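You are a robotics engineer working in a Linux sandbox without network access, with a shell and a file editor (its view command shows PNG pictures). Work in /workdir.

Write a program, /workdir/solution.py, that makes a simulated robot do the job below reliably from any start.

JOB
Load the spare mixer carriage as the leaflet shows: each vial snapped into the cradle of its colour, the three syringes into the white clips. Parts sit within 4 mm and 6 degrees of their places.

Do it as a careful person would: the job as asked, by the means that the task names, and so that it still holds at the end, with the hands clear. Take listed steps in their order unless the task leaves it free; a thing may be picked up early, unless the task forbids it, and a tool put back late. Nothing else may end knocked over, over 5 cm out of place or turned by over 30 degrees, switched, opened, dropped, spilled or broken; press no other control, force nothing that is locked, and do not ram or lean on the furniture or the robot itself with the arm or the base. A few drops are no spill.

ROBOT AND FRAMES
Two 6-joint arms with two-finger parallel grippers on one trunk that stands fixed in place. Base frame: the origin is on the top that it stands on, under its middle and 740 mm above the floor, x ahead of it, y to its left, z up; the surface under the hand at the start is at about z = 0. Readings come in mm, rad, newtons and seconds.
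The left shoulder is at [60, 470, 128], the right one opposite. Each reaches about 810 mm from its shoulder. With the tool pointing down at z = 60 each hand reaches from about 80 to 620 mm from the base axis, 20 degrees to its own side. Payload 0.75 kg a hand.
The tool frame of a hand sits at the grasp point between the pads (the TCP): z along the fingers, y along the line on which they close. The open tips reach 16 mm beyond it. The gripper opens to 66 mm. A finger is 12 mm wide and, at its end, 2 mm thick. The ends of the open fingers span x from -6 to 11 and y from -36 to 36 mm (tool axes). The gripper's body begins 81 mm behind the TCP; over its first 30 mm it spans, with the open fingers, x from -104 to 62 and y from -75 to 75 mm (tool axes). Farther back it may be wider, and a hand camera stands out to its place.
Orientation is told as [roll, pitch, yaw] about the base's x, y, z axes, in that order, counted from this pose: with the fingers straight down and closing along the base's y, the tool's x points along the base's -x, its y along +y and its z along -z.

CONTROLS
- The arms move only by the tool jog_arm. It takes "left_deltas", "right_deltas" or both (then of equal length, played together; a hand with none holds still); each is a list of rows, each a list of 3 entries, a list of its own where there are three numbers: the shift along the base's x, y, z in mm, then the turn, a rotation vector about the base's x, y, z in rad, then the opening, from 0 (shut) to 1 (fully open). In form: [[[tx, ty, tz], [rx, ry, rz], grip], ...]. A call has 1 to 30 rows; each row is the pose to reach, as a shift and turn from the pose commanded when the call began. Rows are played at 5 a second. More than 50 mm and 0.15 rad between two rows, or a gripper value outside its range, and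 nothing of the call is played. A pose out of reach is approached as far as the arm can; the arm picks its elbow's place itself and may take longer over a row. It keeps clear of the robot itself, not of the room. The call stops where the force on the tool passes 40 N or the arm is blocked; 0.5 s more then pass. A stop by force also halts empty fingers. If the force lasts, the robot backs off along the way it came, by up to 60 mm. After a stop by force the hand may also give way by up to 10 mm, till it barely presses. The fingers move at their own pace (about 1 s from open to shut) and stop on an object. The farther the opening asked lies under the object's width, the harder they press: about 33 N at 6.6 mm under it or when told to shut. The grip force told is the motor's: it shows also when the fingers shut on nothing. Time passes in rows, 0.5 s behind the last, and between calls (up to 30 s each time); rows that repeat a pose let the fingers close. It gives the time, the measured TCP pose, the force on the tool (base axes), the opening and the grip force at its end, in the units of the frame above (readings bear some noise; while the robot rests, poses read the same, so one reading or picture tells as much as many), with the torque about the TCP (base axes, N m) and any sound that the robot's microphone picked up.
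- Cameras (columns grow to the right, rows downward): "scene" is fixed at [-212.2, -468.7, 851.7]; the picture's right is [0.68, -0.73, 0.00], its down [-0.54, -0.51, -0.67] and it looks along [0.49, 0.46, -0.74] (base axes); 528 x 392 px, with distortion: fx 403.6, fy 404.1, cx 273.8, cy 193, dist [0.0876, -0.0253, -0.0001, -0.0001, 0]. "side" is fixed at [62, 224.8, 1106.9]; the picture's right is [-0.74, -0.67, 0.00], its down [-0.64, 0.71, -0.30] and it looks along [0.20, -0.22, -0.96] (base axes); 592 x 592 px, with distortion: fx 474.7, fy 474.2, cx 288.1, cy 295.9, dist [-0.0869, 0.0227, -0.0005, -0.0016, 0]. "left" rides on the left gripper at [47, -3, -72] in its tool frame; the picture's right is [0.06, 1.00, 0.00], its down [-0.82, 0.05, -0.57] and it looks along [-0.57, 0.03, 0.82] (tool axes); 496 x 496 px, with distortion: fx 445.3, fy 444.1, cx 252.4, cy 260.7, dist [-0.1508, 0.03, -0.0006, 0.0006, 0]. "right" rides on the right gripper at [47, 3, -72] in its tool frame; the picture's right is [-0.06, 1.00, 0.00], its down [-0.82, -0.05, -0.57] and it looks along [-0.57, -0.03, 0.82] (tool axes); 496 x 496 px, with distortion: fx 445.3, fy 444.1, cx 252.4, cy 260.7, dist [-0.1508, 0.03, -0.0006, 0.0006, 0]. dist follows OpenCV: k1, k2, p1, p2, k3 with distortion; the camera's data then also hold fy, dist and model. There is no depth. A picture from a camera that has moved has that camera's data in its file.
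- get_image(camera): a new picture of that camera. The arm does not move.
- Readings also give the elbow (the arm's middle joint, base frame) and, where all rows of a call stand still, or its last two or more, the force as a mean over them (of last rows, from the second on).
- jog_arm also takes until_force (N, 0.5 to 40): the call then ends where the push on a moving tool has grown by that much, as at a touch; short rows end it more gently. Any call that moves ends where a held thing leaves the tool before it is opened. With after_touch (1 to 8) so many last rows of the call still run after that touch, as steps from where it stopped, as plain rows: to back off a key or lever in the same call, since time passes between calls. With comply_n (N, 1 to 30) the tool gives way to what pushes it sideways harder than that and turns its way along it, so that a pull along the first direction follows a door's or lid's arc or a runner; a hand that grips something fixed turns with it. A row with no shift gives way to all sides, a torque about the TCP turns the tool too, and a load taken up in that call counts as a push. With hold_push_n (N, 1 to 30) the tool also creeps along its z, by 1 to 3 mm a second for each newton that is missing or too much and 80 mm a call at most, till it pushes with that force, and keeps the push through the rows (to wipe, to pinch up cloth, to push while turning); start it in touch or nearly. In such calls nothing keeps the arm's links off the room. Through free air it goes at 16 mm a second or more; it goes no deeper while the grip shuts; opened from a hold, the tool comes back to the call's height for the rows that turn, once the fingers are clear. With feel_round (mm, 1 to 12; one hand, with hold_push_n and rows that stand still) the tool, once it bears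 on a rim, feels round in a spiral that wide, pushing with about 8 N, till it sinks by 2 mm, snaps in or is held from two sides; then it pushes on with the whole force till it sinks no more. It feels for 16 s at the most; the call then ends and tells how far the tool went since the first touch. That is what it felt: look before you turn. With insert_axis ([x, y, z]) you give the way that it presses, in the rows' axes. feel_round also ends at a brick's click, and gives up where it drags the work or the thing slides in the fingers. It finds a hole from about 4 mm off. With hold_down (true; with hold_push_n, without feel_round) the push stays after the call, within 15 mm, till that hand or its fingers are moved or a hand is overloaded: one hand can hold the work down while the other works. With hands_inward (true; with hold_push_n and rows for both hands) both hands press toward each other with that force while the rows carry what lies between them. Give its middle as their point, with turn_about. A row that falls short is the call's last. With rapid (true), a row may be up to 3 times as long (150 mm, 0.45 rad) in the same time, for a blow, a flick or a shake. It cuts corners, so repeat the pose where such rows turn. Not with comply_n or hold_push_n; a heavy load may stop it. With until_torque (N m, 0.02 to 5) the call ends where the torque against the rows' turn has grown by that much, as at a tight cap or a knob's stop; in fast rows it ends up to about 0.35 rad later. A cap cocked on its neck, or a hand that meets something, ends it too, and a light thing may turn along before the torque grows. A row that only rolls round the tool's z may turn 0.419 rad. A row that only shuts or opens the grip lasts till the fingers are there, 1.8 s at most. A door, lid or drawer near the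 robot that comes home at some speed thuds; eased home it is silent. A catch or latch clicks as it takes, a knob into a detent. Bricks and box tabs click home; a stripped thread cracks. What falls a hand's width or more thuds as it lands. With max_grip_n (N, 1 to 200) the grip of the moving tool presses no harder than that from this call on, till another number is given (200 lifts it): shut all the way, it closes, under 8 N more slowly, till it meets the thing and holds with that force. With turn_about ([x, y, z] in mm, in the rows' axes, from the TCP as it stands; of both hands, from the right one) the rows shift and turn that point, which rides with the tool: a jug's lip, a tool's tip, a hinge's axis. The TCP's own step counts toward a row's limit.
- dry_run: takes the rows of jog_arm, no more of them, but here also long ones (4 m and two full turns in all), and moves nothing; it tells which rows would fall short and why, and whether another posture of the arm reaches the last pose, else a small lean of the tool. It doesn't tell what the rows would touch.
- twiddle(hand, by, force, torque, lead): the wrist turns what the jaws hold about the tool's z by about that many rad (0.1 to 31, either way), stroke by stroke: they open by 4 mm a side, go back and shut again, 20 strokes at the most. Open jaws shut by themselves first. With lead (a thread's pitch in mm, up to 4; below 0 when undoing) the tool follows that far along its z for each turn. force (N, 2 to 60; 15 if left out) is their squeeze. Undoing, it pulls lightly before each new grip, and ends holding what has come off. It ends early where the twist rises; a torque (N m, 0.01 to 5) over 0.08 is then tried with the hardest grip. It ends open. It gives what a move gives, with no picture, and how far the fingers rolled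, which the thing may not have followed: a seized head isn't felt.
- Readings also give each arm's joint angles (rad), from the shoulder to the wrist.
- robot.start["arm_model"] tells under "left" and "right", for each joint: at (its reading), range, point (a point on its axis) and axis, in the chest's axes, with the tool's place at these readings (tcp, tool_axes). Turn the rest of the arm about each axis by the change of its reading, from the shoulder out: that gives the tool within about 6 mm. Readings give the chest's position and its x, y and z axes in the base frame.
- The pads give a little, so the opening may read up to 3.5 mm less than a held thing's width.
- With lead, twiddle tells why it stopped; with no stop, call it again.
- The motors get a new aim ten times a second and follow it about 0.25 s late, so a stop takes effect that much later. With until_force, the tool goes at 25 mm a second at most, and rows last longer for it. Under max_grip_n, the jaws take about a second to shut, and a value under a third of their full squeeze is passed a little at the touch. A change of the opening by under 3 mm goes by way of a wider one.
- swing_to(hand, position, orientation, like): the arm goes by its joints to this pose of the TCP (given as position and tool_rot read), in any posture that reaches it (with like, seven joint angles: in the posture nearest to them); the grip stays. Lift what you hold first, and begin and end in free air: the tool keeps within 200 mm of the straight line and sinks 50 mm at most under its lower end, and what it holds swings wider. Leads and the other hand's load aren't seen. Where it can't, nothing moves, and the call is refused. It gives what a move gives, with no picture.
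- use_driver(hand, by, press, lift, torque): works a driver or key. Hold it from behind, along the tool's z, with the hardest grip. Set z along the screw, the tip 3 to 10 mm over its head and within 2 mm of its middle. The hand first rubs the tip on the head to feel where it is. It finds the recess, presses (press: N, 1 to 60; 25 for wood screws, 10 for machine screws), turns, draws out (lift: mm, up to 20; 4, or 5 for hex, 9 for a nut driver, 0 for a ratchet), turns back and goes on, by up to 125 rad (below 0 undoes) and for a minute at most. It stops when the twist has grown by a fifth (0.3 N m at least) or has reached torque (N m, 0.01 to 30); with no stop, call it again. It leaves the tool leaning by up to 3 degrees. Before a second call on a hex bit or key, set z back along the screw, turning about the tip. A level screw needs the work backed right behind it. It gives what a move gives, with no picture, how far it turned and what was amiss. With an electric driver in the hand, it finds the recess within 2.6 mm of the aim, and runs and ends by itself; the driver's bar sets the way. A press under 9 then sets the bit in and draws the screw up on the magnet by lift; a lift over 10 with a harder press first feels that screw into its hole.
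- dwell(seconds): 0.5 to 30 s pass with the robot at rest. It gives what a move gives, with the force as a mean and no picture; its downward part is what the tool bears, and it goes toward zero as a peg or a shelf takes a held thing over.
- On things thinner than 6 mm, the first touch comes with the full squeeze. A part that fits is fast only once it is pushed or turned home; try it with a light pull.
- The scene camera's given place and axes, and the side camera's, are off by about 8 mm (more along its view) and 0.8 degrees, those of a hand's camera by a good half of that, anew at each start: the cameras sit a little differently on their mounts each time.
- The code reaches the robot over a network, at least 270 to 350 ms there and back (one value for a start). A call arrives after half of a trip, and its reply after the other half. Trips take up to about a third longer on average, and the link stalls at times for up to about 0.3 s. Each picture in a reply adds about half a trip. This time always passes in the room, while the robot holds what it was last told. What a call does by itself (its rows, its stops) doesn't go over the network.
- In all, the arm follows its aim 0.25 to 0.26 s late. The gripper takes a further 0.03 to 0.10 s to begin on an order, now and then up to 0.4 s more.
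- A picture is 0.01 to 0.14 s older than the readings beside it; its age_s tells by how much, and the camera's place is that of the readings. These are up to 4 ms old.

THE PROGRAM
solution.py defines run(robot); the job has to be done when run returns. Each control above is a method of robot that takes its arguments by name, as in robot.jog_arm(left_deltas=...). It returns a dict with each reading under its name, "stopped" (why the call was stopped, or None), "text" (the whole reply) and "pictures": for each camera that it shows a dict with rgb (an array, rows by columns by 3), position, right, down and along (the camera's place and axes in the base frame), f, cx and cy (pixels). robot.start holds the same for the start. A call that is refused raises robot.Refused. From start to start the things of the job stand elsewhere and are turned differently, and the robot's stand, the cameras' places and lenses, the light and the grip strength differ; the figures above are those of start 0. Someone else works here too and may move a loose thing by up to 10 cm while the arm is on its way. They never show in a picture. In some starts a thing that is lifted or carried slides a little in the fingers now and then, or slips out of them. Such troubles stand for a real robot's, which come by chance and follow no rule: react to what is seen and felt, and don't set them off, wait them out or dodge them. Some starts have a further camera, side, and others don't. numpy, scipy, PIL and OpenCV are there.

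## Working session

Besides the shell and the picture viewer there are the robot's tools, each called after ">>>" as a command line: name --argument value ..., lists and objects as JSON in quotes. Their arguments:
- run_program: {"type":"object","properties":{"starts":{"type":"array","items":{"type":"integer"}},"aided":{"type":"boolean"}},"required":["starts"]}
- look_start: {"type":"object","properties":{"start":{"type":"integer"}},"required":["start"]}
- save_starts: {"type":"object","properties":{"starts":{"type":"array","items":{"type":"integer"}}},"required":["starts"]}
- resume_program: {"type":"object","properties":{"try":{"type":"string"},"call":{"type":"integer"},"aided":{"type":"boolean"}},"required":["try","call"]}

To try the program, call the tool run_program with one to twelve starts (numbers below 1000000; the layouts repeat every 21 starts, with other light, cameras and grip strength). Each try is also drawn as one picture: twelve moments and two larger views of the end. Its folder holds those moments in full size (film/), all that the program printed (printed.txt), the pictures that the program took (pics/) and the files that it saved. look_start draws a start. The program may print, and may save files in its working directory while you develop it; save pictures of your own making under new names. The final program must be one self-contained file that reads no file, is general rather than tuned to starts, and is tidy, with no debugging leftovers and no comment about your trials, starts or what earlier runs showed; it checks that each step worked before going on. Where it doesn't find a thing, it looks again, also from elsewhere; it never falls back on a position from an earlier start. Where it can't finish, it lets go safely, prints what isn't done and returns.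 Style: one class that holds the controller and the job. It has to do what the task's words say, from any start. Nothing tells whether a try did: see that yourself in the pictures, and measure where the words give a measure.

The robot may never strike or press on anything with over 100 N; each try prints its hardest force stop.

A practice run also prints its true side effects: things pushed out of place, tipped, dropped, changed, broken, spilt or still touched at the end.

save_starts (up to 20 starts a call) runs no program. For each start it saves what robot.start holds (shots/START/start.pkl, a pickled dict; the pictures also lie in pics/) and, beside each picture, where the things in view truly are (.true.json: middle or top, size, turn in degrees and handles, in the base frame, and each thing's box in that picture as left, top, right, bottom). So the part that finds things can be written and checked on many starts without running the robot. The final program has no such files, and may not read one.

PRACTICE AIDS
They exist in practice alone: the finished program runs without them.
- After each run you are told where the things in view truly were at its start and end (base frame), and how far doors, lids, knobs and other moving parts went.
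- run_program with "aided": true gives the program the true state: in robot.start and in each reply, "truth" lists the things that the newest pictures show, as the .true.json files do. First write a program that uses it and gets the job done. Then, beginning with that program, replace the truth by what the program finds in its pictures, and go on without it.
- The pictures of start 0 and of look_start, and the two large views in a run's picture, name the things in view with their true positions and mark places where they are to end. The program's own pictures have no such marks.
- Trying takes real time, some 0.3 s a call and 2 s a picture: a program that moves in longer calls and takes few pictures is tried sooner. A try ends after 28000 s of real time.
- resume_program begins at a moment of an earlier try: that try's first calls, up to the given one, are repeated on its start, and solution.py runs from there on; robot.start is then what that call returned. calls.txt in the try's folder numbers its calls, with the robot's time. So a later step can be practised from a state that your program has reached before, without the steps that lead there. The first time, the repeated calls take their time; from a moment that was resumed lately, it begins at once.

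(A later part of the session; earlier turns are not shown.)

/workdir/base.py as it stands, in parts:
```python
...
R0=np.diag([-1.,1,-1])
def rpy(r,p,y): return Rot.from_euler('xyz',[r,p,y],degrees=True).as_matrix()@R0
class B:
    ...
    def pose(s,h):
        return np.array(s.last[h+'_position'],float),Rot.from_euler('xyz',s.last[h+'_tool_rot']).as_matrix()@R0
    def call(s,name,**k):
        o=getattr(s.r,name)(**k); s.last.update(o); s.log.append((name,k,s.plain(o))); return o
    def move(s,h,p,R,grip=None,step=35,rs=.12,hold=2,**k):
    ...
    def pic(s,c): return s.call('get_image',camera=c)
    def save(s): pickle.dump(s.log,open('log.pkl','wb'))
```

View /workdir/v/a.png

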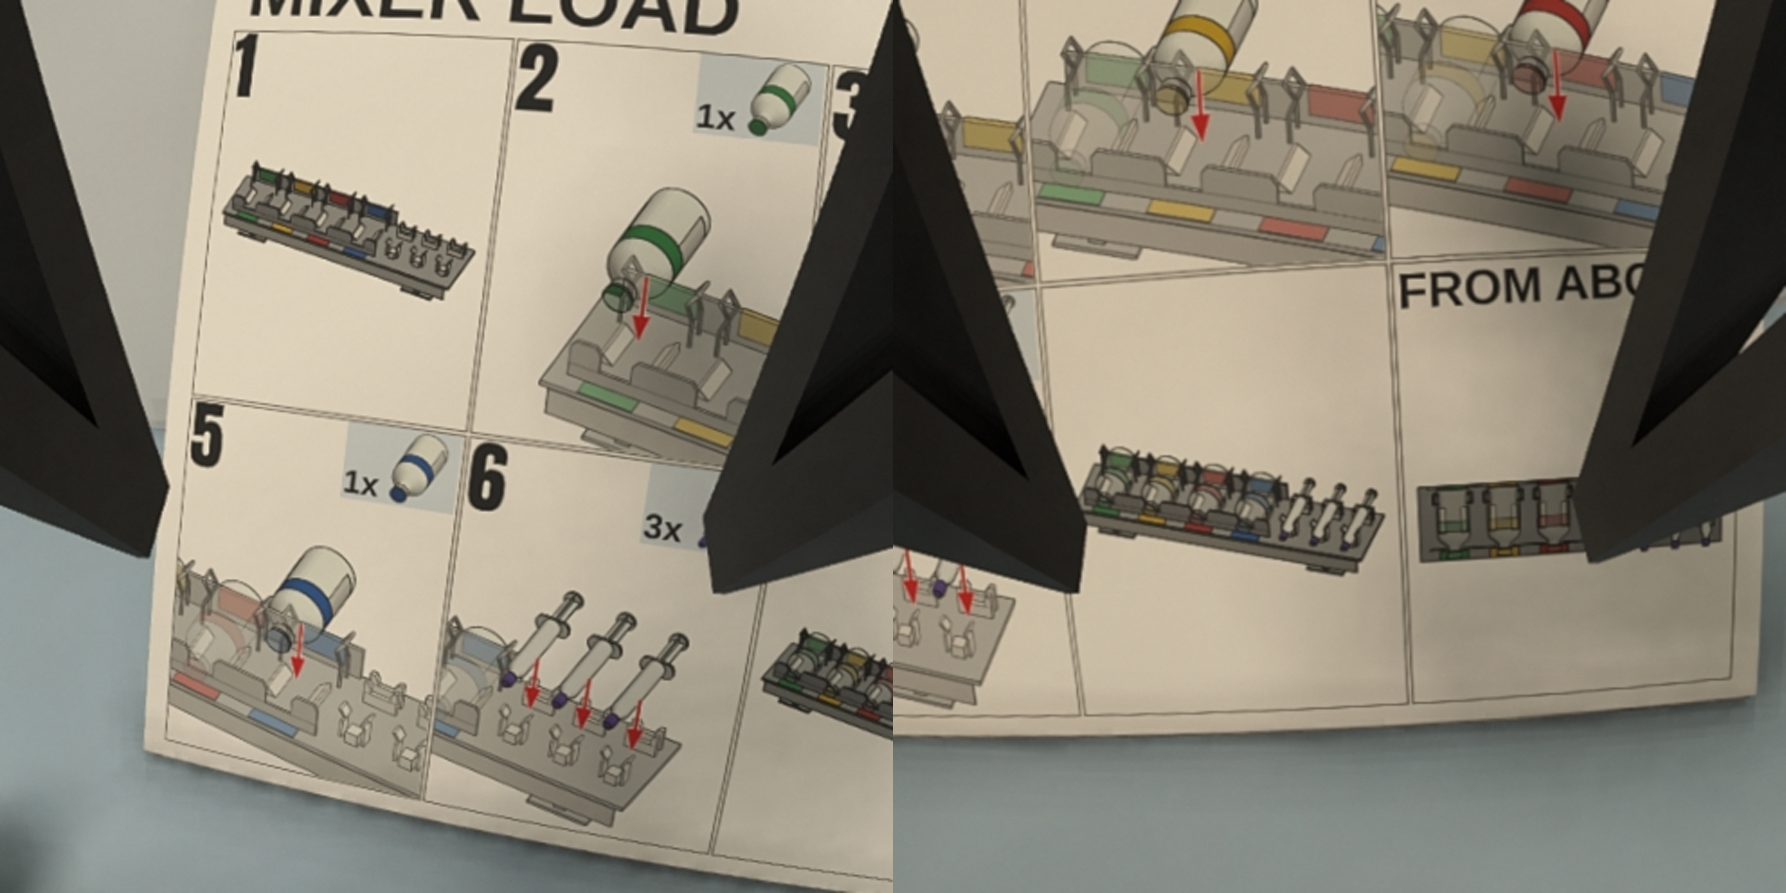

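```bash
cd /workdir; cat >> base.py <<'E'
def Rx(a): c,s=np.cos(a),np.sin(a); return np.array([[1,0,0],[0,c,-s],[0,s,c]])
def Ry(a): c,s=np.cos(a),np.sin(a); return np.array([[c,0,s],[0,1,0],[-s,0,c]])
def Rz(a): c,s=np.cos(a),np.sin(a); return np.array([[c,-s,0],[s,c,0],[0,0,1]])
SH={'left':np.array([60,470,128.]),'right':np.array([60,-470,128.])}; SG={'left':-1,'right':1}
LO=np.array([-3.05,-1.81,.035,-3.05,-1.83,-3.05]); HI=np.array([3.05,1.22,3.1,3.05,2.2,3.05])
def q6(q): return np.array([q[0],q[1],q[3],q[4],q[5],q[6]])
def q7(q): return [float(v) for v in (q[0],q[1],0,q[2],q[3],q[4],q[5])]
def fk(h,q):
    s=SG[h]; A=Rz(s*q[0])@Ry(q[1]); e=SH[h]+A@[59.55,0,300]; A=A@Ry(q[2]); w=e+A@[0,0,300]
    R=A@Rz(s*q[3])@Ry(q[4])@Rz(s*q[5]); return w+R@[0,0,199.8],R
def ik(h,p,R,flip=1):
    s=SG[h]; w=np.array(p)-R[:,2]*199.8-SH[h]; az=np.arctan2(w[1],w[0]); r=np.hypot(*w[:2]); d=np.linalg.norm(w); L=np.hypot(59.55,300)
    if d>L+298: return None
    a=np.arctan2(r,w[2]); u=a-np.arccos((L*L+d*d-9e4)/(2*L*d)); f=a+np.arccos((9e4+d*d-L*L)/(600*d)); q2=u-np.arctan2(59.55,300)
    M=(Rz(az)@Ry(f)).T@R; b=flip*np.arccos(np.clip(M[2,2],-1,1))
    q=np.array([s*az,q2,f-q2,s*np.arctan2(flip*M[1,2],flip*M[0,2]),b,s*np.arctan2(flip*M[2,1],-flip*M[2,0])])
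    return q if (q>LO+.03).all() and (q<HI-.03).all() else None
CAMR=np.array([[0,1,0],[-.82,0,-.57],[-.57,0,.82]]).T; CAMR/=np.linalg.norm(CAMR,axis=0); CAMP=np.array([47,0,-72.])
def view(t,dist,az,el):
    R=Rz(np.radians(az))@Ry(np.radians(el-55.2))@R0
    return np.array(t,float)-dist*(R@CAMR[:,2])-R@CAMP,R
def jmove(b,h,p,R,hold=2):
    qa=ik(h,*b.cmd[h]); qb=ik(h,p,R)
    if qb is None or qb[4]<.25: print('skip',h,np.round(p),qb); return False
    n=1
    while True:
        P=[fk(h,qa+(qb-qa)*i/n) for i in range(n+1)]
        if all(np.linalg.norm(u[0]-v[0])<40 and Rot.from_matrix(u[1]@v[1].T).magnitude()<.12 for u,v in zip(P,P[1:])) and abs(qb-qa).max()/n<.15: break
        n+=1
    P=P[1:]+[P[-1]]*hold
    while P:
        p0,Rc=b.cmd[h]; c=P[:24]; P=P[24:]
        o=b.call('jog_arm',**{h+'_deltas':[[(u-p0).tolist(),Rot.from_matrix(V@Rc.T).as_rotvec().tolist(),b.grip[h]] for u,V in c]}); b.cmd[h]=c[-1]
    pm,Rm=b.pose(h); print(len(b.log)-1,h,np.round(p),'err',np.round(pm-p,1),np.round(np.degrees(q6(o[h+'_joint angles'])-qb),1),o['stopped'])
    return True
E
cat base.py > solution.py; cat >> solution.py <<'E'
def run(robot):
    b=B(robot)
    def V(h,*a):
        if jmove(b,h,*view(*a)): b.pic(h)
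    try:
        jmove(b,'right',[330,-430,280],rpy(0,0,0))
        for a in [([270,130,60],330,0,80),([270,150,60],220,0,88),([270,170,60],170,0,90),([270,150,60],200,0,60),([270,150,65],220,0,40),([270,150,65],220,-40,45),([270,170,65],200,-90,45),([270,180,70],230,-90,25),([270,150,65],200,-90,75),([270,150,65],220,-140,55),([270,170,65],220,-180,55),([270,170,65],220,-180,80),([270,100,65],260,-90,75),([270,50,65],230,-40,70)]: V('left',*a)
        jmove(b,'left',[300,250,280],rpy(0,0,0))
        for a in [([419,227,60],260,-20,60),([419,227,60],230,-10,35),([419,227,60],230,-10,20)]: V('left',*a)
        jmove(b,'left',[300,150,280],rpy(0,0,0))
        for a in [([270,-150,60],330,0,80),([270,-160,60],220,0,88),([280,-164,60],160,0,90),([270,-160,60],180,0,60),([270,-160,65],200,0,40),([280,-160,65],180,40,45),([280,-200,65],170,90,45),([280,-200,65],200,90,22),([280,-180,65],170,90,75),([280,-164,65],200,140,55),([280,-164,65],200,180,55),([280,-164,65],200,180,80),([270,-80,65],240,90,70),([270,-50,65],230,30,70),([270,-340,10],250,0,88),([272,-406,10],190,0,90),([272,-406,10],200,90,60)]: V('right',*a)
        jmove(b,'right',[300,-300,250],rpy(0,0,60))
        V('right',[300,150,380],430,90,-5)
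        jmove(b,'left',[300,150,280],rpy(0,0,-90)); b.pic('right')
        jmove(b,'left',[300,150,280],rpy(0,0,-180)); b.pic('right')
        jmove(b,'left',[300,150,280],rpy(0,0,90)); b.pic('right')
        V('right',[300,150,320],250,90,-5)
        for g in (.75,.5,.25,0):
            b.move('left',*b.cmd['left'],grip=g,hold=5); b.pic('left')
        b.pic('right')
        jmove(b,'left',[300,150,280],rpy(0,0,0)); b.pic('right')
    finally: b.save()
E
```

```text
(no output)
```

>>> run_program --starts '[0]'

```text
start 0: the program ran to its end; ended at 163 s after 94 calls; force stops 0; side effects: none; picture: runs/004_start0/film.png
truly, at the start (base frame, mm): green-capped vial middle [318.0, 468.0, 55.0], turned 74.0 degrees; yellow-capped vial middle [371.0, 70.0, 55.0], turned -135.0 degrees; red-capped vial middle [346.0, 373.0, 55.0], turned 31.0 degrees; blue-capped vial middle [419.0, 227.0, 55.0], turned -56.0 degrees; diluent syringe middle [274.0, -279.0, 9.0], turned -88.0 degrees; diluent syringe middle [263.0, -334.0, 9.0], turned -90.0 degrees; diluent syringe middle [272.0, -406.0, 9.0], turned -80.0 degrees; blue cradle right clip middle [316.0, -75.0, 82.0], turned to -0.0 degrees (shut 0.0, open 14.0); blue cradle left clip middle [316.0, -21.0, 82.0], turned to -0.0 degrees (shut 0.0, open 14.0); red cradle right clip middle [316.0, 2.0, 82.0], turned to -0.0 degrees (shut 0.0, open 14.0); carriage first clip left jaw middle [253.0, -104.0, 68.0], turned to -0.0 degrees (shut 0.0, open 14.0); carriage first clip right jaw middle [253.0, -124.0, 68.0], turned to -0.0 degrees (shut 0.0, open 14.0); carriage second clip left jaw middle [253.0, -154.0, 68.0], turned to -0.0 degrees (shut 0.0, open 14.0); carriage second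 clip right jaw middle [253.0, -174.0, 68.0], turned to -0.0 degrees (shut 0.0, open 14.0); red cradle left clip middle [316.0, 56.0, 82.0], turned to -0.0 degrees (shut 0.0, open 14.0); green cradle left clip middle [316.0, 210.0, 82.0], turned to -0.0 degrees (shut 0.0, open 14.0)
truly, at the end (base frame, mm): green-capped vial middle [318.0, 468.0, 55.0], turned 74.0 degrees; yellow-capped vial middle [371.0, 70.0, 55.0], turned -135.0 degrees; red-capped vial middle [346.0, 373.0, 55.0], turned 31.0 degrees; blue-capped vial middle [419.0, 227.0, 55.0], turned -56.0 degrees; diluent syringe middle [274.0, -279.0, 9.0], turned -88.0 degrees; diluent syringe middle [263.0, -334.0, 9.0], turned -90.0 degrees; diluent syringe middle [272.0, -406.0, 9.0], turned -80.0 degrees; green cradle right clip middle [316.0, 156.0, 82.0], turned to -0.0 degrees (shut 0.0, open 14.0); yellow cradle left clip middle [316.0, 133.0, 82.0], turned to -0.0 degrees (shut 0.0, open 14.0); green cradle left clip middle [316.0, 210.0, 82.0], turned to -0.0 degrees (shut 0.0, open 14.0); yellow cradle right clip middle [316.0, 79.0, 82.0], turned to -0.0 degrees (shut 0.0, open 14.0); red cradle left clip middle [316.0, 56.0, 82.0], turned to -0.0 degrees (shut 0.0, open 14.0); blue cradle left clip middle [316.0, -21.0, 82.0], turned to -0.0 degrees (shut 0.0, open 14.0); red cradle right clip middle [316.0, 2.0, 82.0], turned to -0.0 degrees (shut 0.0, open 14.0); blue cradle right clip middle [316.0, -75.0, 82.0], turned to -0.0 degrees (shut 0.0, open 14.0); carriage first clip left jaw middle [253.0, -104.0, 68.0], turned to -0.0 degrees (shut 0.0, open 14.0)
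truly, parts that move: blue cradle right clip turns from 0 (shut) to 14 (open) degrees: -0 at the start, -0 to -0 on the way, -0 at the end; blue cradle left clip turns from 0 (shut) to 14 (open) degrees: -0 at the start, -0 to -0 on the way, -0 at the end; red cradle right clip turns from 0 (shut) to 14 (open) degrees: -0 at the start, -0 to -0 on the way, -0 at the end; carriage first clip left jaw turns from 0 (shut) to 14 (open) degrees: -0 at the start, -0 to -0 on the way, -0 at the end; carriage first clip right jaw turns from 0 (shut) to 14 (open) degrees: -0 at the start, -0 to -0 on the way, -0 at the end; carriage second clip left jaw turns from 0 (shut) to 14 (open) degrees: -0 at the start, -0 to -0 on the way, -0 at the end; carriage second clip right jaw turns from 0 (shut) to 14 (open) degrees: -0 at the start, -0 to -0 on the way, -0 at the end; red cradle left clip turns from 0 (shut) to 14 (open) degrees: -0 at the start, -0 to -0 on the way, -0 at the end
9  5.5] [-0.1 -1.4  0.9 -0.1 -0.2  0.7] None
42 right [ 277. -164.  134.] err [-2.   0.9  4.5] [ 0.2 -1.   0.5  0.3 -0.5  0.9] None
44 right [ 221. -160.  140.] err [ 0.4 -0.6  1.2] [-0.1 -0.2  0.  -0.   0.  -0. ] None
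46 right [ 181. -160.  136.] err [-2.2 -1.9  3.6] [ 0.4 -0.7  0.2 -0.1  0.5 -0.4] None
48 right [ 228. -204.  130.] err [-1.7 -0.7  4.3] [-0.2 -0.6 -0.2  0.8  0.8 -0.7] None
50 right [ 280. -261.  123.] err [-2.2 -2.   6.6] [-0.8 -0.3 -0.9  1.2  2.6 -1.2] None
52 right [ 280. -307.  105.] err [-1.  -1.   6.2] [-0.8  0.2 -1.4 -0.4  3.1  0.6] None
54 right [ 280. -204.  146.] err [-2.2 -3.2  4.5] [-0.7 -0.2 -0.5  1.2  1.7 -0.9] None
56 right [ 332. -207.  157.] err [-1.8  0.7  0.5] [-0.   1.8 -2.3  0.5  3.6 -0.1] None
58 right [ 347. -164.  157.] err [-2.5 -2.4  3.4] [ 0.1  1.1 -2.1 -0.1  3.7  0.2] None
60 right [ 302. -164.  177.] err [ 0.5 -1.  -0.4] [-0.3  1.5 -2.1  1.1  3.1 -1.5] None
62 right [ 270. -135.  209.] err [-3.  -3.3  2.9] [-0.4 -0.2 -0.2  1.   1.4 -0.9] None
64 right [225. -76. 200.] err [ 1.1 -2.8  1.7] [-0.4 -0.5  0.4  0.2  0.1  0.1] None
66 right [ 262. -340.  174.] err [ 0.4 -0.9  4.6] [-0.5 -0.4 -0.4  0.3  0.8  0.2] None
68 right [ 269. -406.  114.] err [-0.1 -0.8  9.9] [-0.6 -1.6 -0.5  0.5  1.3 -0.1] None
70 right [ 272. -465.  108.] err [-0.5  0.5  7.8] [-0.6  0.5 -2.   0.9  3.1 -0.9] None
72 right [ 300 -300  250] err [-3.2 -4.2  3.7] [-1.2 -0.2 -0.5  1.3  1.8 -1.2] None
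73 right [ 300. -193.  347.] err [0.2 0.3 3. ] [-0.5  1.2 -1.7  0.4  2.4  1. ] None
75 left [300 150 280] err [-1.7  0.7 -0.7] [-0.4  0.4 -0.4  1.2  1.1 -0. ] None
77 left [300 150 280] err [-0.2  2.7  0.6] [-0.2  1.4 -2.   0.   3.   0.5] None
80 left [300 150 280] err [-0.1  2.6 -0.2] [ 0.3  0.6 -0.8 -0.9  1.6 -0.2] None
82 right [300. -13. 303.] err [-1.3 -6.   1.7] [-0.9 -0.3 -0.4  0.3  2.7  0. ] None
84 left [300. 150. 280.] err [ 0.9  1.2 -0.1] [ 1.5 -0.1 -0.2] F [1.2, -1.4, 1.3] gap 49.7 q [0.932, 0.175, 0.0, 1.173, -0.017, 1.813, 2.496] None
86 left [300. 150. 280.] err [ 0.6  1.3 -0.2] [ 1.6 -0.1 -0.2] F [0.6, -0.3, -0.5] gap 32.9 q [0.934, 0.175, 0.0, 1.173, -0.017, 1.813, 2.496] None
88 left [300. 150. 280.] err [0.  2.1 0.4] [ 1.8 -0.  -0.2] F [-1.9, 2.9, -3.1] gap 16.8 q [0.934, 0.175, 0.0, 1.171, -0.017, 1.82, 2.496] None
90 left [300. 150. 280.] err [0.8 1.1 0.3] [ 1.6 -0.2 -0.2] F [1.1, 0.2, 0.8] gap 0.0 q [0.934, 0.175, 0.0, 1.171, -0.019, 1.815, 2.496] None
93 left [300 150 280] err [ 0.3 -2.2 -5. ] [ 0.2  0.5  0.3 -0.1 -0.4  0.4] None
```

```bash
cd /workdir; head -22 runs/004_start0/printed.txt; cp runs/004_start0/log.pkl survey0.pkl; cat > lm.py <<'E'
import pickle,cv2,numpy as np,sys
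L=pickle.load(open(sys.argv[1],'rb')); n=int(sys.argv[2]); sc=float(sys.argv[3]); ids=list(map(int,sys.argv[4:])) or [i for i,l in enumerate(L) if l[0]=='get_image']
ims=[]
for i in ids:
    im=list(L[i][2]['pictures'].values())[0]['rgb'][:,:,::-1]
    im=cv2.resize(im,(int(496*sc),)*2,interpolation=cv2.INTER_AREA if sc<1 else cv2.INTER_CUBIC)
    cv2.putText(im,str(i),(5,20),0,0.7,(0,0,255),2); ims.append(im)
while len(ims)%n: ims.append(ims[0]*0)
cv2.imwrite('v/a.png',np.vstack([np.hstack(ims[i:i+n]) for i in range(0,len(ims),n)]))
E
python3 lm.py survey0.pkl 8 0.5
```

```text
1 right [ 330 -430  280] err [-1.2 -0.1  9. ] [-0.8  0.2 -1.9  1.1  1.9 -0.6] None
2 left [225. 130. 300.] err [ 0.8  2.1 -0.7] [-0.2 -0.5  0.8 -0.3 -0.4 -0. ] None
4 left [263. 150. 194.] err [-1.1  0.3  5.3] [ 0.2 -1.   0.1 -0.3 -0.2  0.9] None
6 left [267. 170. 144.] err [-3.   0.7  3.8] [ 0.2 -1.1  0.8  0.1 -0.4  0.8] None
8 left [211. 150. 158.] err [-0.6  0.5 -3.2] [ 0.1  0.3  0.3 -0.  -0.2 -0.1] None
10 left [166. 150. 149.] err [-0.5  0.8 -1.9] [ 0.1  0.2  0.2 -0.   0.1 -0.5] None
12 left [196. 212. 158.] err [-2.8  0.7  1.2] [ 0.2 -0.1 -0.2  0.2  0.8  0.1] None
14 left [270. 252. 144.] err [-4.9  3.4  0.8] [-0.4 -0.2  0.1  0.8  1.7 -0.7] None
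16 left [270. 312. 129.] err [-3.6  1.5  2.7] [-0.5  0.  -0.5 -0.1  2.2  0. ] None
18 left [270. 182. 175.] err [-1.1  5.3  0.3] [-0.8 -0.4  0.6  1.1  0.6 -0.8] None
20 left [330. 201. 173.] err [-2.  -0.  -2.8] [-0.1  1.4 -1.4  0.6  2.4 -0.1] None
22 left [349. 170. 173.] err [-1.9  4.9 -0.3] [-0.3  0.6 -0.8  0.   2.3  0.1] None
24 left [296. 170. 197.] err [-0.7  1.5 -1. ] [-0.5  1.2 -1.7  1.2  2.7 -1.3] None
26 left [270. 147. 232.] err [-2.9  1.6  0.4] [-0.2  0.  -0.   0.9  0.9 -0.6] None
28 left [230.  83. 200.] err [-0.   4.4 -0.6] [-0.4 -0.6  1.2  0.4 -0.1 -0.4] None
30 left [300 250 280] err [ 0.9 -2.9 -3. ] [ 0.2  0.6 -0.1  0.3 -0.2 -0.6] None
31 left [335. 258. 209.] err [-1.2  1.1  4.6] [-0.3 -0.6 -0.2  0.5  0.3 -0.2] None
33 left [301. 248. 141.] err [-0.3  1.2  0.3] [-0.4 -0.1 -0.1  0.6  0.3 -1.1] None
35 left [285. 251. 107.] err [1.  1.6 1.6] [-0.5 -0.3 -0.   0.5  0.  -1.3] None
37 left [300 150 280] err [-0.7  0.6  0.4] [ 0.2 -0.2  0.2 -0.2  0.   0.2] None
38 right [ 225. -150.  300.] err [-2.8 -2.1  4.2] [ 0.1 -0.9  0.2  0.1  0.1  0.8] None
40 right [ 263. -160.  194.] err [-2.4 -2.9  5.5] [-0.1 -1.4  0.9 -0.1 -0.2  0.7] None
```

View /workdir/v/a.png

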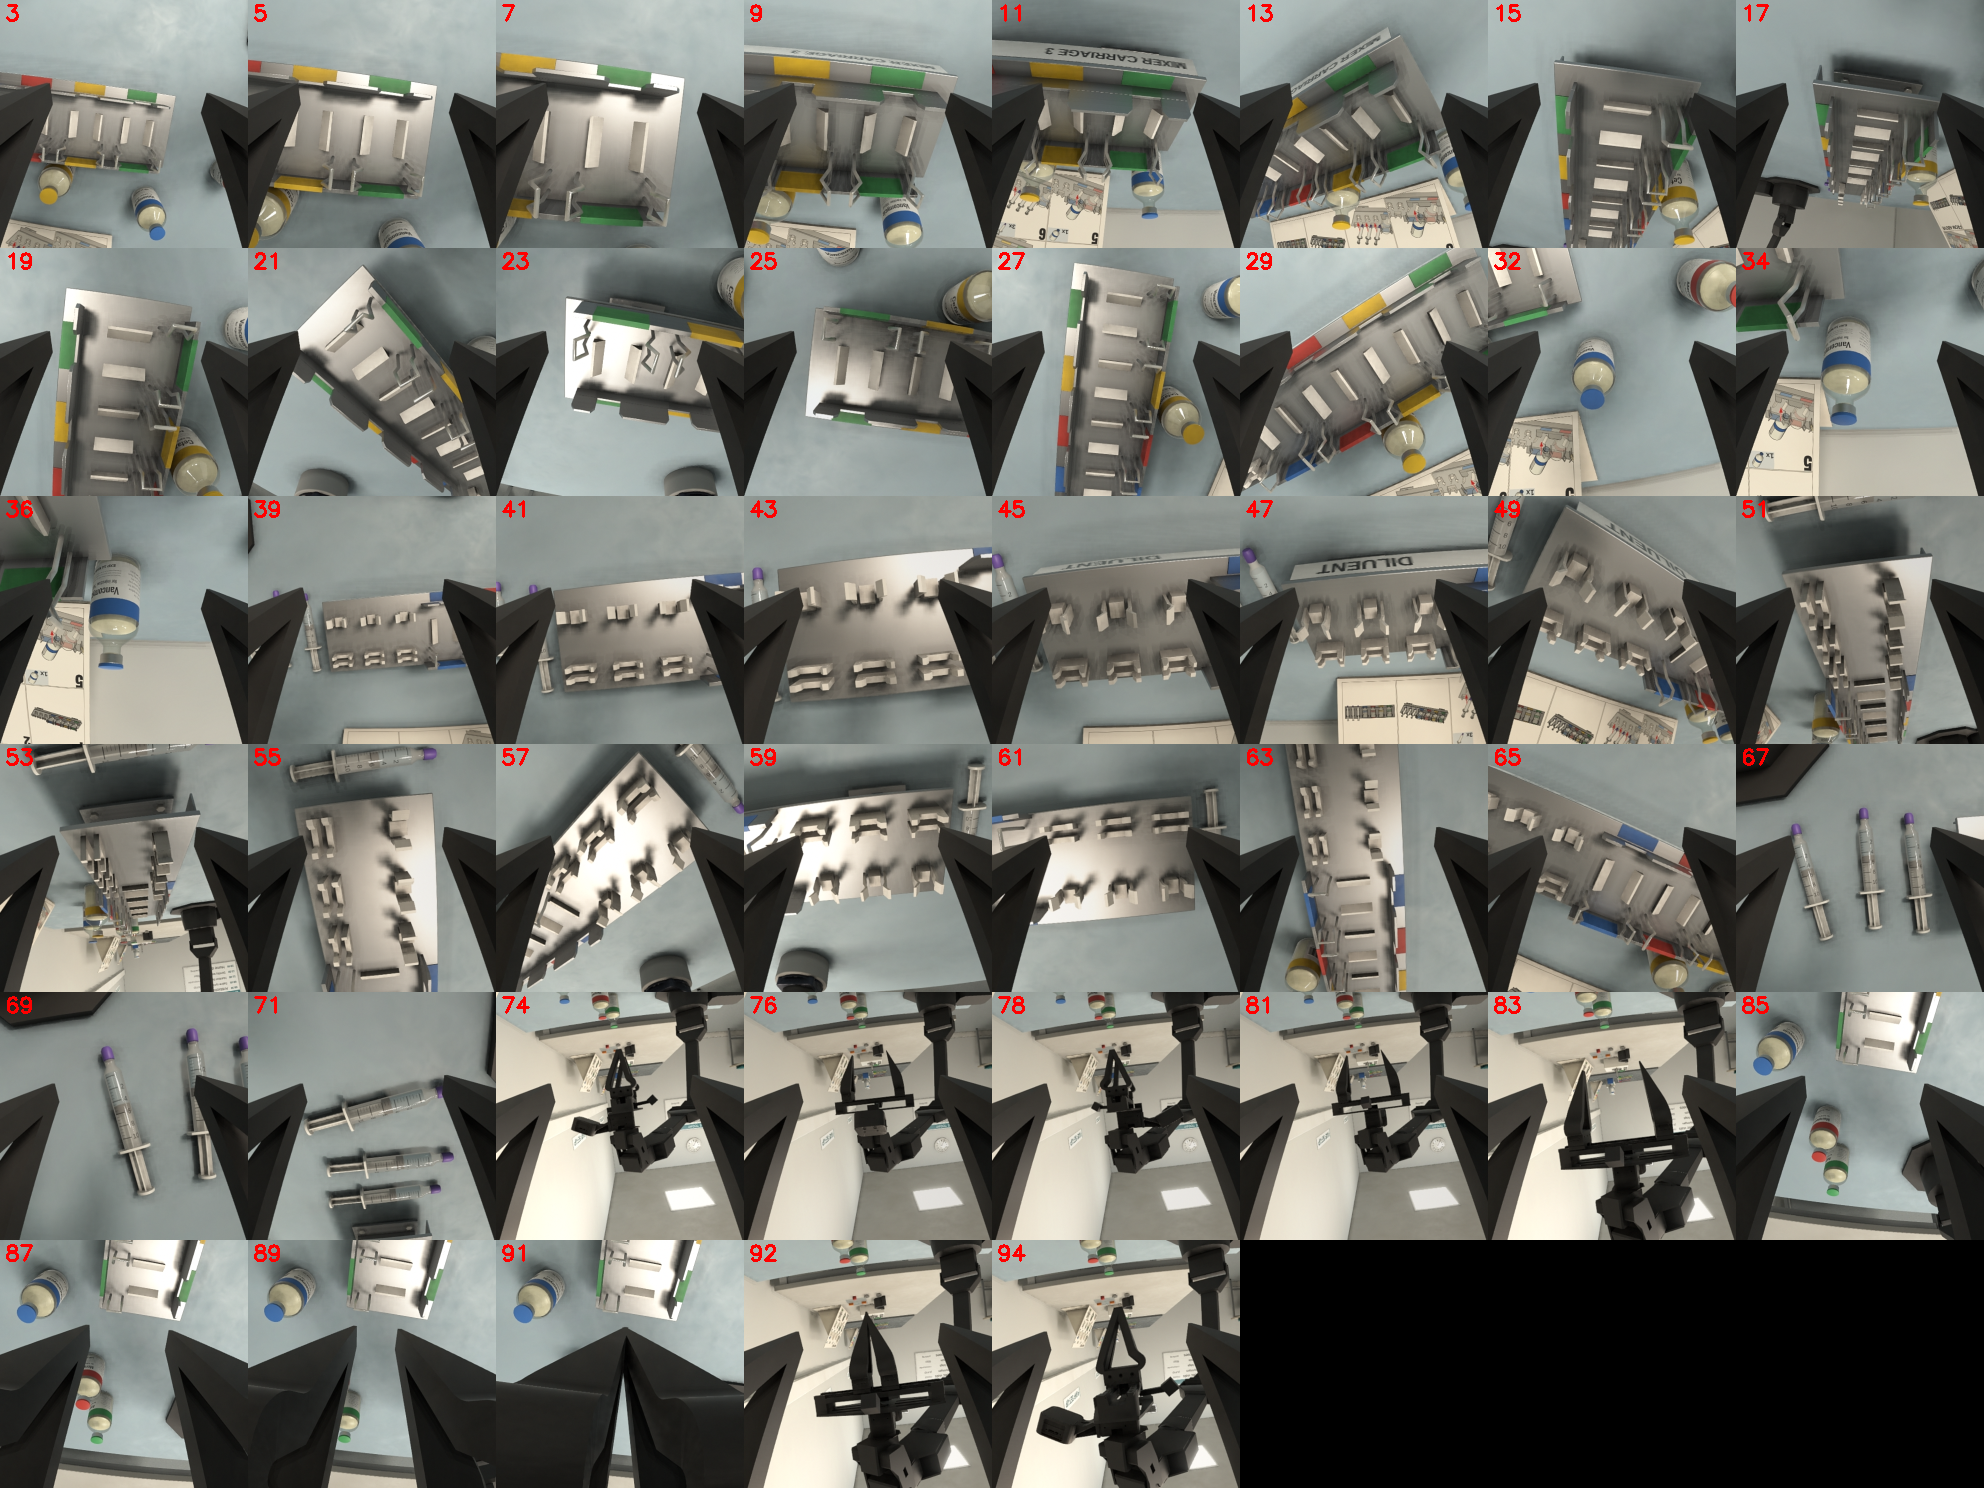

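```bash
cd /workdir; python3 lm.py survey0.pkl 2 2 7 9 15 23
```

```text
(no output)
```

View /workdir/v/a.png

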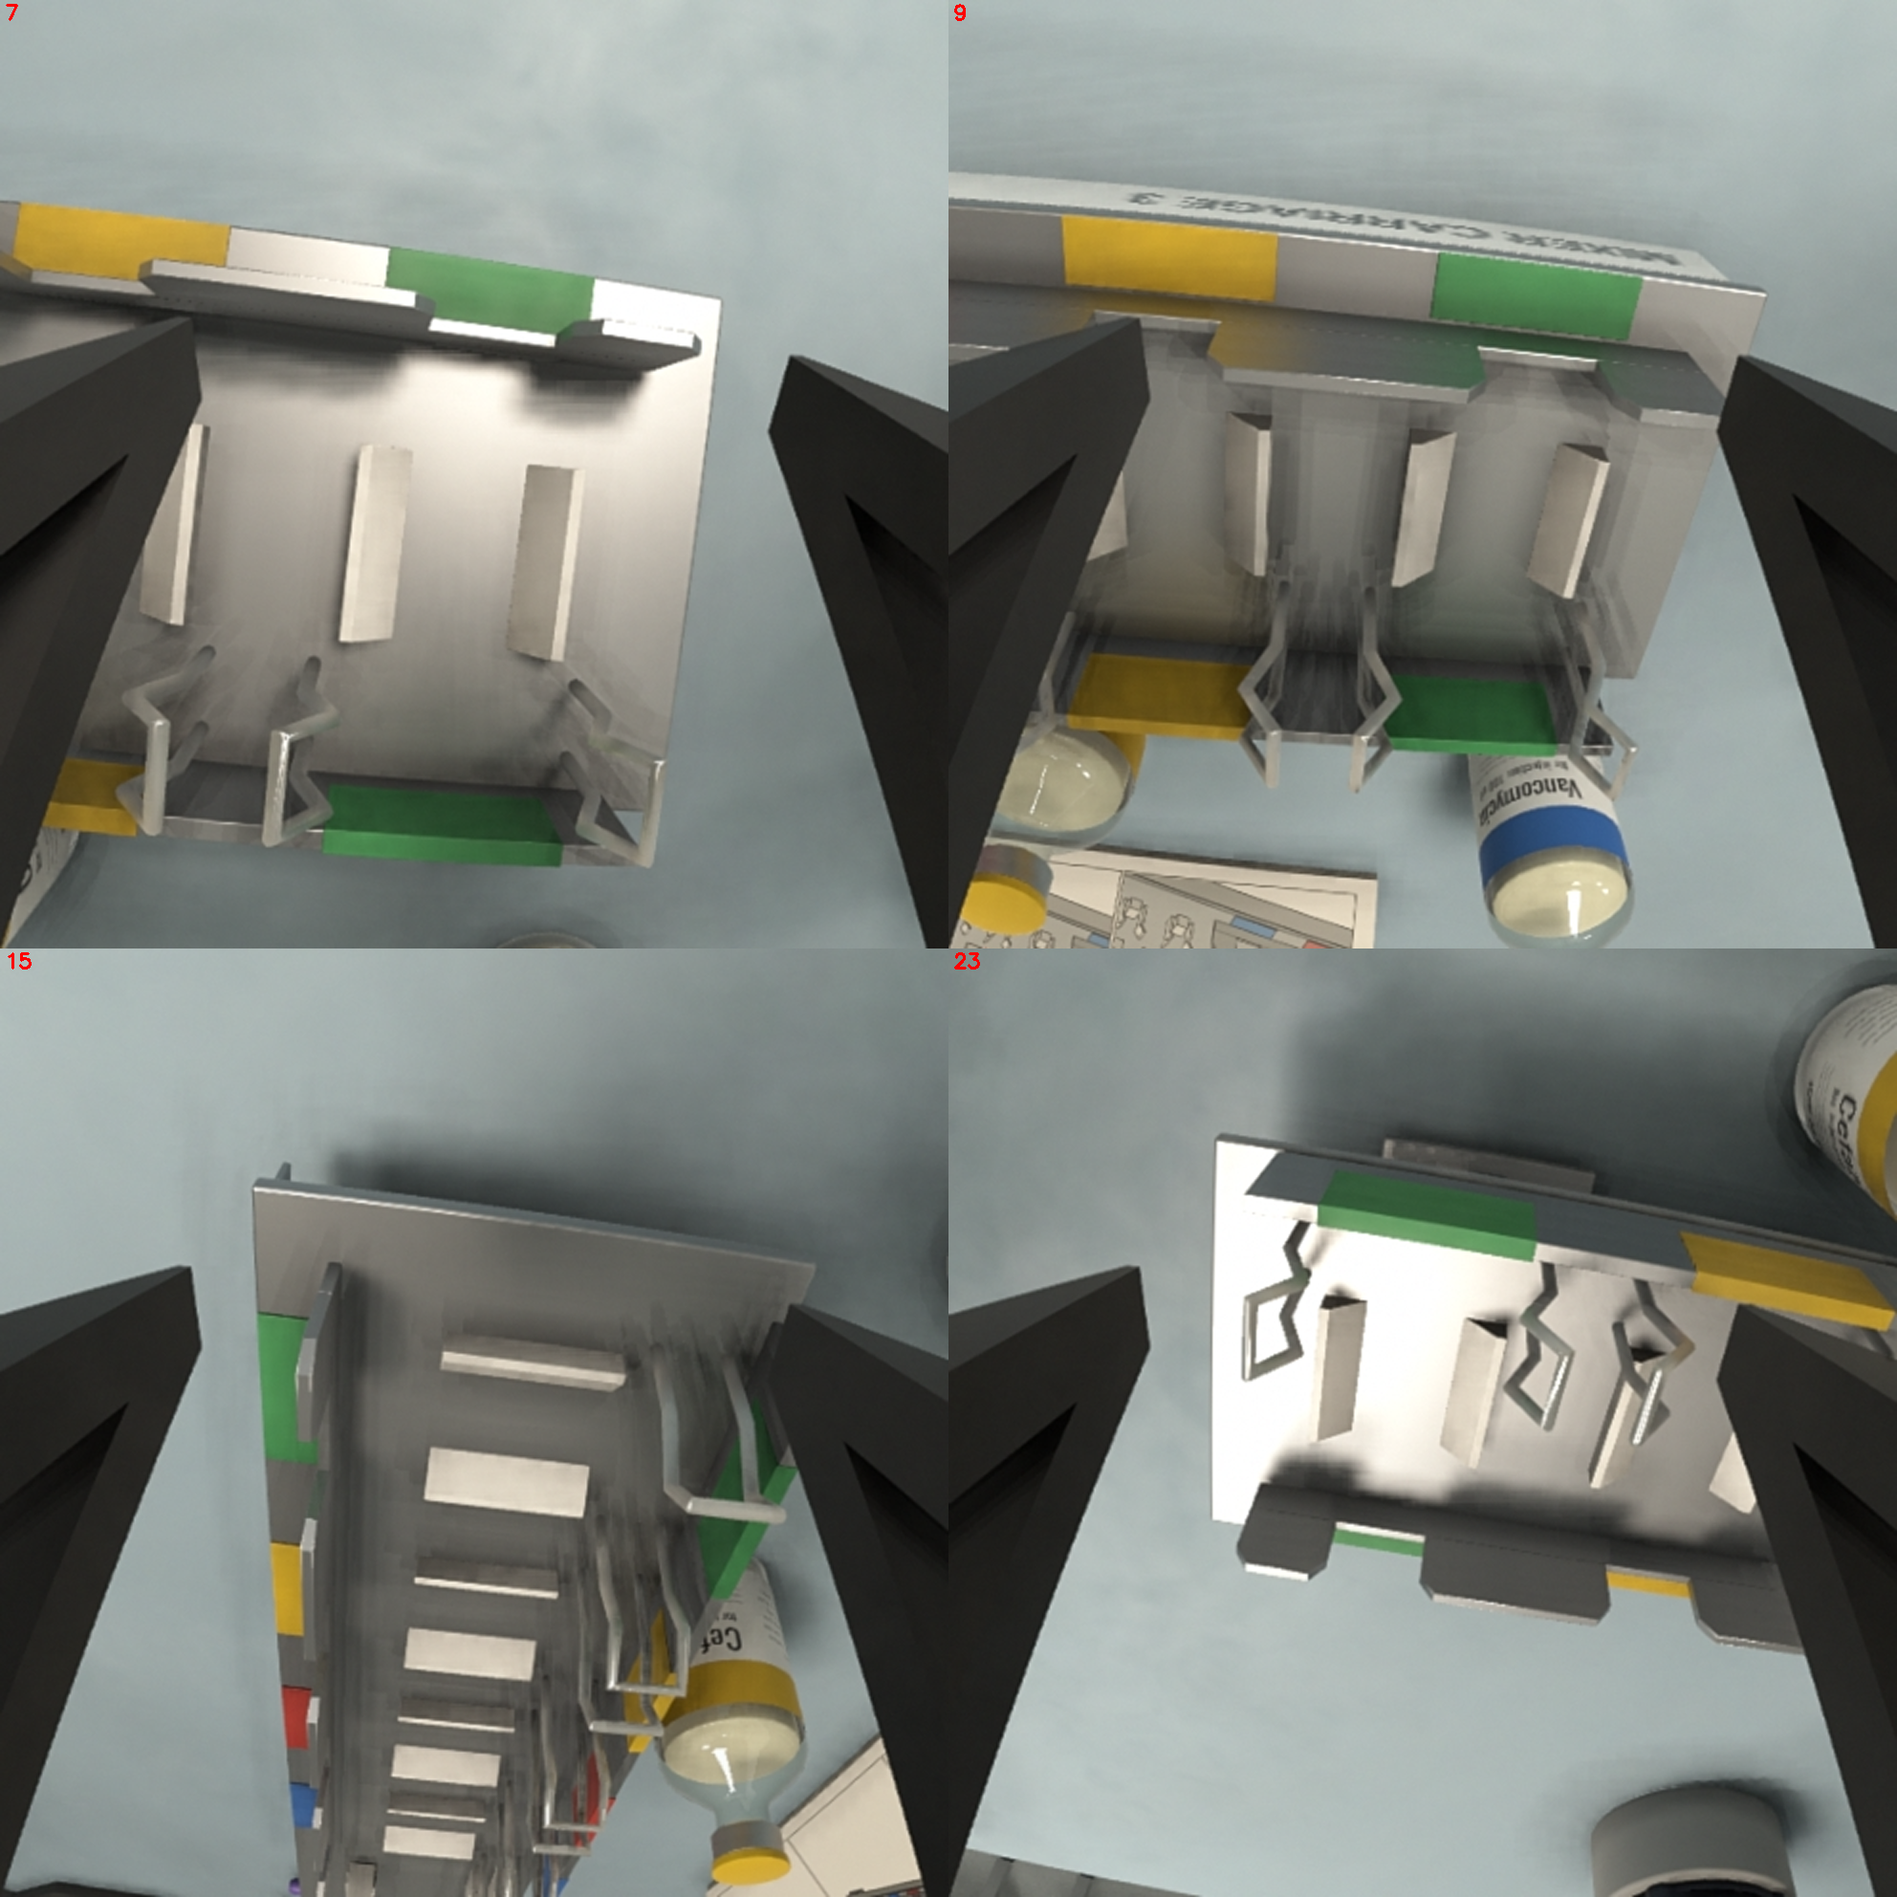

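```bash
cd /workdir; cat > camlib.py <<'E'
import numpy as np, cv2, pickle
from scipy.spatial.transform import Rotation as Rot
def camof(p):
    R=np.array([p['right'],p['down'],p['along']]).T; U,_,V=np.linalg.svd(R); return np.array(p['position'],float),U@V
def proj(p,t,R,X):
    c=(np.atleast_2d(X)-t)@R; x=c[:,0]/c[:,2]; y=c[:,1]/c[:,2]; r=x*x+y*y; k1,k2,p1,p2,k3=p['dist']; g=1+r*(k1+r*(k2+r*k3))
    return np.c_[p['f']*(x*g+2*p1*x*y+p2*(r+2*x*x))+p['cx'],p['fy']*(y*g+p1*(r+2*y*y)+2*p2*x*y)+p['cy']]
def ray(p,R,uv):
    K=np.array([[p['f'],0,p['cx']],[0,p['fy'],p['cy']],[0,0,1]]); n=cv2.undistortPointsIter(np.array(uv,float).reshape(-1,1,2),K,np.array(p['dist']),None,None,(3,30,1e-9)).reshape(-1,2)
    return np.c_[n,np.ones(len(n))]@R.T
def picof(L,i): return list(L[i][2]['pictures'].values())[0]
E
cat > ba0.py <<'E'
from camlib import *
from scipy.optimize import least_squares
L=pickle.load(open('survey0.pkl','rb'))
P=dict(x0=-110,x1=20,yL=48,zp=53,lw=22,lx=-97,rx0=12,rx1=16,rz0=60,rz1=80,rw=22,vx0=-60,vx1=-20,vy0=12,vy1=24,vz1=62,cx=9,cty=30,ctz=110,cky=22,ckz=95,cfy=28,wx0=-95,wx1=-92,sw=13,sz=65,ty=16,tz=85,te=33)
O={7:[("x0,yL,zp",735,305),("x0,-lw,zp",397,251),("x0,lw,zp",605,285),("x0,-77-lw,zp",20,206),("x0,-77+lw,zp",235,230),("rx0,-rw,rz0",337,799),("rx0,rw,rz0",545,811),("rx0,-rw,rz1",330,846),("rx0,rw,rz1",572,857),("rx1,-rw,rz1",330,868),("rx1,rw,rz1",571,882),("vx0,-vy1,vz1",368,453),("vx1,-vy1,vz1",346,652),("vx1,-vy0,zp",400,649),("vx0,vy0,zp",538,473),("vx0,vy1,vz1",595,479),("vx1,vy1,vz1",574,673),("vx1,vy0,zp",518,659),("-cx,-cty,ctz",287,746),("cx,-cty,ctz",275,856),("-cx,-cky,ckz",342,727),("cx,-cky,ckz",335,826),("-cx,-cfy,zp",319,675),("-cx,-77+cty,ctz",163,737),("cx,-77+cty,ctz",154,845),("-cx,-77+cky,ckz",130,709),("cx,-77+cky,ckz",123,803),("-cx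,-77+cfy,zp",213,665),("cx,-77+cfy,zp",205,740),("-cx,cty,ctz",672,778),("cx,cty,ctz",659,876),("wx0,-sw,sz",440,325),("wx0,sw,sz",566,343),("wx1,-sw,sz",438,335),("wx1,sw,sz",565,352),("wx0,-77+ty,tz",158,264),("wx0,-ty,tz",424,297),("wx1,-77+ty,tz",156,278),("wx1,-ty,tz",422,311),("wx0,ty,tz",616,325),("wx0,te,tz",707,339)],
9:[("x0,yL,zp",1799,299),("x1,yL,zp",1664,690),("x0,-lw,zp",1465,257),("x0,lw,zp",1673,283),("lx,-lw,zp",1460,320),("lx,lw,zp",1661,345),("x0,-77-lw,zp",1082,220),("x0,-77+lw,zp",1301,240),("lx,-77-lw,zp",1086,286),("lx,-77+lw,zp",1299,305),("rx0,rw,rz0",1574,695),("rx1,rw,rz1",1585,769),("rx0,-77-rw,rz0",1112,665),("rx1,-77-rw,rz1",1088,740),("vx1,-vy1,vz1",1420,595),("vx0,-vy0,zp",1482,440),("vx1,-vy0,zp",1460,582),("vx0,vy0,zp",1590,452),("vx0,vy1,vz1",1638,470),("vx1,vy1,vz1",1602,609),("vx1,vy0,zp",1558,589),("-cx,-cty,ctz",1385,748),("cx,-cty,ctz",1381,802),("-cx,-cky,ckz",1423,712),("-cx,-cfy,zp",1394,602),("-cx,-77+cty,ctz",1296,745),("cx,-77+cty,ctz",1296,797),("-cx,-77+cky,ckz",1266,704),("wx0,-sw,sz",1506,353),("wx0,sw,sz",1626,367),("wx0,-77+ty,tz",1246,375),("wx0,-ty,tz",1497,397),("wx0,ty,tz",1671,416),("wx0,te,tz",1749,423)],
15:[("x0,yL,zp",258,1210),("x1,yL,zp",829,1296),("x0,lw,zp",264,1336),("x0,-lw,zp",272,1486),("x0,-77+lw,zp",277,1571),("x0,-77-lw,zp",283,1663),("x0,-154+lw,zp",287,1718),("x0,-154-lw,zp",292,1779),("x0,-231+lw,zp",295,1817),("x0,-231-lw,zp",299,1860),("vx0,-vy0,zp",439,1474),("vx1,-vy0,zp",600,1494),("-cx,cty,ctz",700,1531),("cx,cty,ctz",796,1543),("-cx,-cty,ctz",624,1718),("cx,-cty,ctz",696,1723),("-cx,-77+cty,ctz",603,1757),("cx,-77+cty,ctz",672,1764),("rx1,rw,rz1",811,1496),("rx0,rw,rz1",794,1492)],
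23:[("x1,yL,zp",1239,1161),("x0,yL,zp",1235,1548),("rx1,rw,rz0",1359,1192),("rx1,-rw,rz0",1561,1227),("rx1,rw,rz1",1344,1226),("rx1,-rw,rz1",1566,1265),("rx0,rw,rz1",1342,1246),("rx0,-rw,rz1",1563,1285),("rx1,-77+rw,rz0",1712,1255),("rx1,-77+rw,rz1",1728,1295),("rx0,-77+rw,rz1",1724,1314),("cx,cty,ctz",1272,1323),("-cx,cty,ctz",1271,1402),("cx,-cty,ctz",1597,1379),("-cx,-cty,ctz",1577,1452),("cx,-cky,ckz",1555,1343),("-cx,-cky,ckz",1536,1412),("vx1,-vy0,zp",1493,1344),("vx0,-vy0,zp",1468,1470),("vx1,vy0,zp",1391,1325),("vx0,vy0,zp",1377,1455),("wx1,sw,sz",1361,1550),("wx1,-sw,sz",1451,1563),("wx1,-ty,tz",1461,1623),("wx1,-77+ty,tz",1629,1648)]}
ks=list(P); org=np.array([316,183,0.])
def res(v):
    d=dict(zip(ks,v)); r=[[(d['zp']-53)*10]]
    for n,(i,obs) in enumerate(O.items()):
        p=picof(L,i); t,R=camof(p); e=v[len(ks)+6*n:][:6]
        X=np.array([eval(o[0],{},d) for o in obs])+org; uv=(np.array([o[1:] for o in obs])%966+.5)/1.9476-.5
        r+= [(proj(p,t+e[:3],Rot.from_rotvec(e[3:]).as_matrix()@R,X)-uv).ravel(), e[:3]/30]
    return np.concatenate(r)
s=least_squares(res,np.r_[list(P.values()),np.zeros(24)],loss='soft_l1')
print({k:round(float(v),1) for k,v in zip(ks,s.x)},np.std(s.fun))
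for n,i in enumerate(O): e=s.x[len(ks)+6*n:][:6]; print(i,e[:3].round(1),np.degrees(e[3:]).round(1))
E
python3 ba0.py; python3 lm.py survey0.pkl 2 1.9476 43 47 55 53
```

```text
{'x0': -95.4, 'x1': 19.7, 'yL': 50.8, 'zp': 53.0, 'lw': 22.0, 'lx': -81.7, 'rx0': 15.6, 'rx1': 19.7, 'rz0': 59.8, 'rz1': 82.1, 'rw': 21.8, 'vx0': -53.9, 'vx1': -14.6, 'vy0': 12.4, 'vy1': 22.7, 'vz1': 60.1, 'cx': 8.2, 'cty': 29.5, 'ctz': 104.2, 'cky': 21.7, 'ckz': 92.4, 'cfy': 27.7, 'wx0': -79.7, 'wx1': -77.5, 'sw': 12.4, 'sz': 64.4, 'ty': 16.5, 'tz': 85.9, 'te': 32.4} 0.6722395766413236
7 [ 1.5 -6.5 -4.9] [ 5.9 -0.5  3. ]
9 [ 5.3 -4.3 -4. ] [ 2.7 -1.3  4.2]
15 [-2.3 -2.8 -0.4] [2.7 0.4 4.2]
23 [ 0.9  4.2 -2.6] [ 2.4 -0.5  4.8]
```

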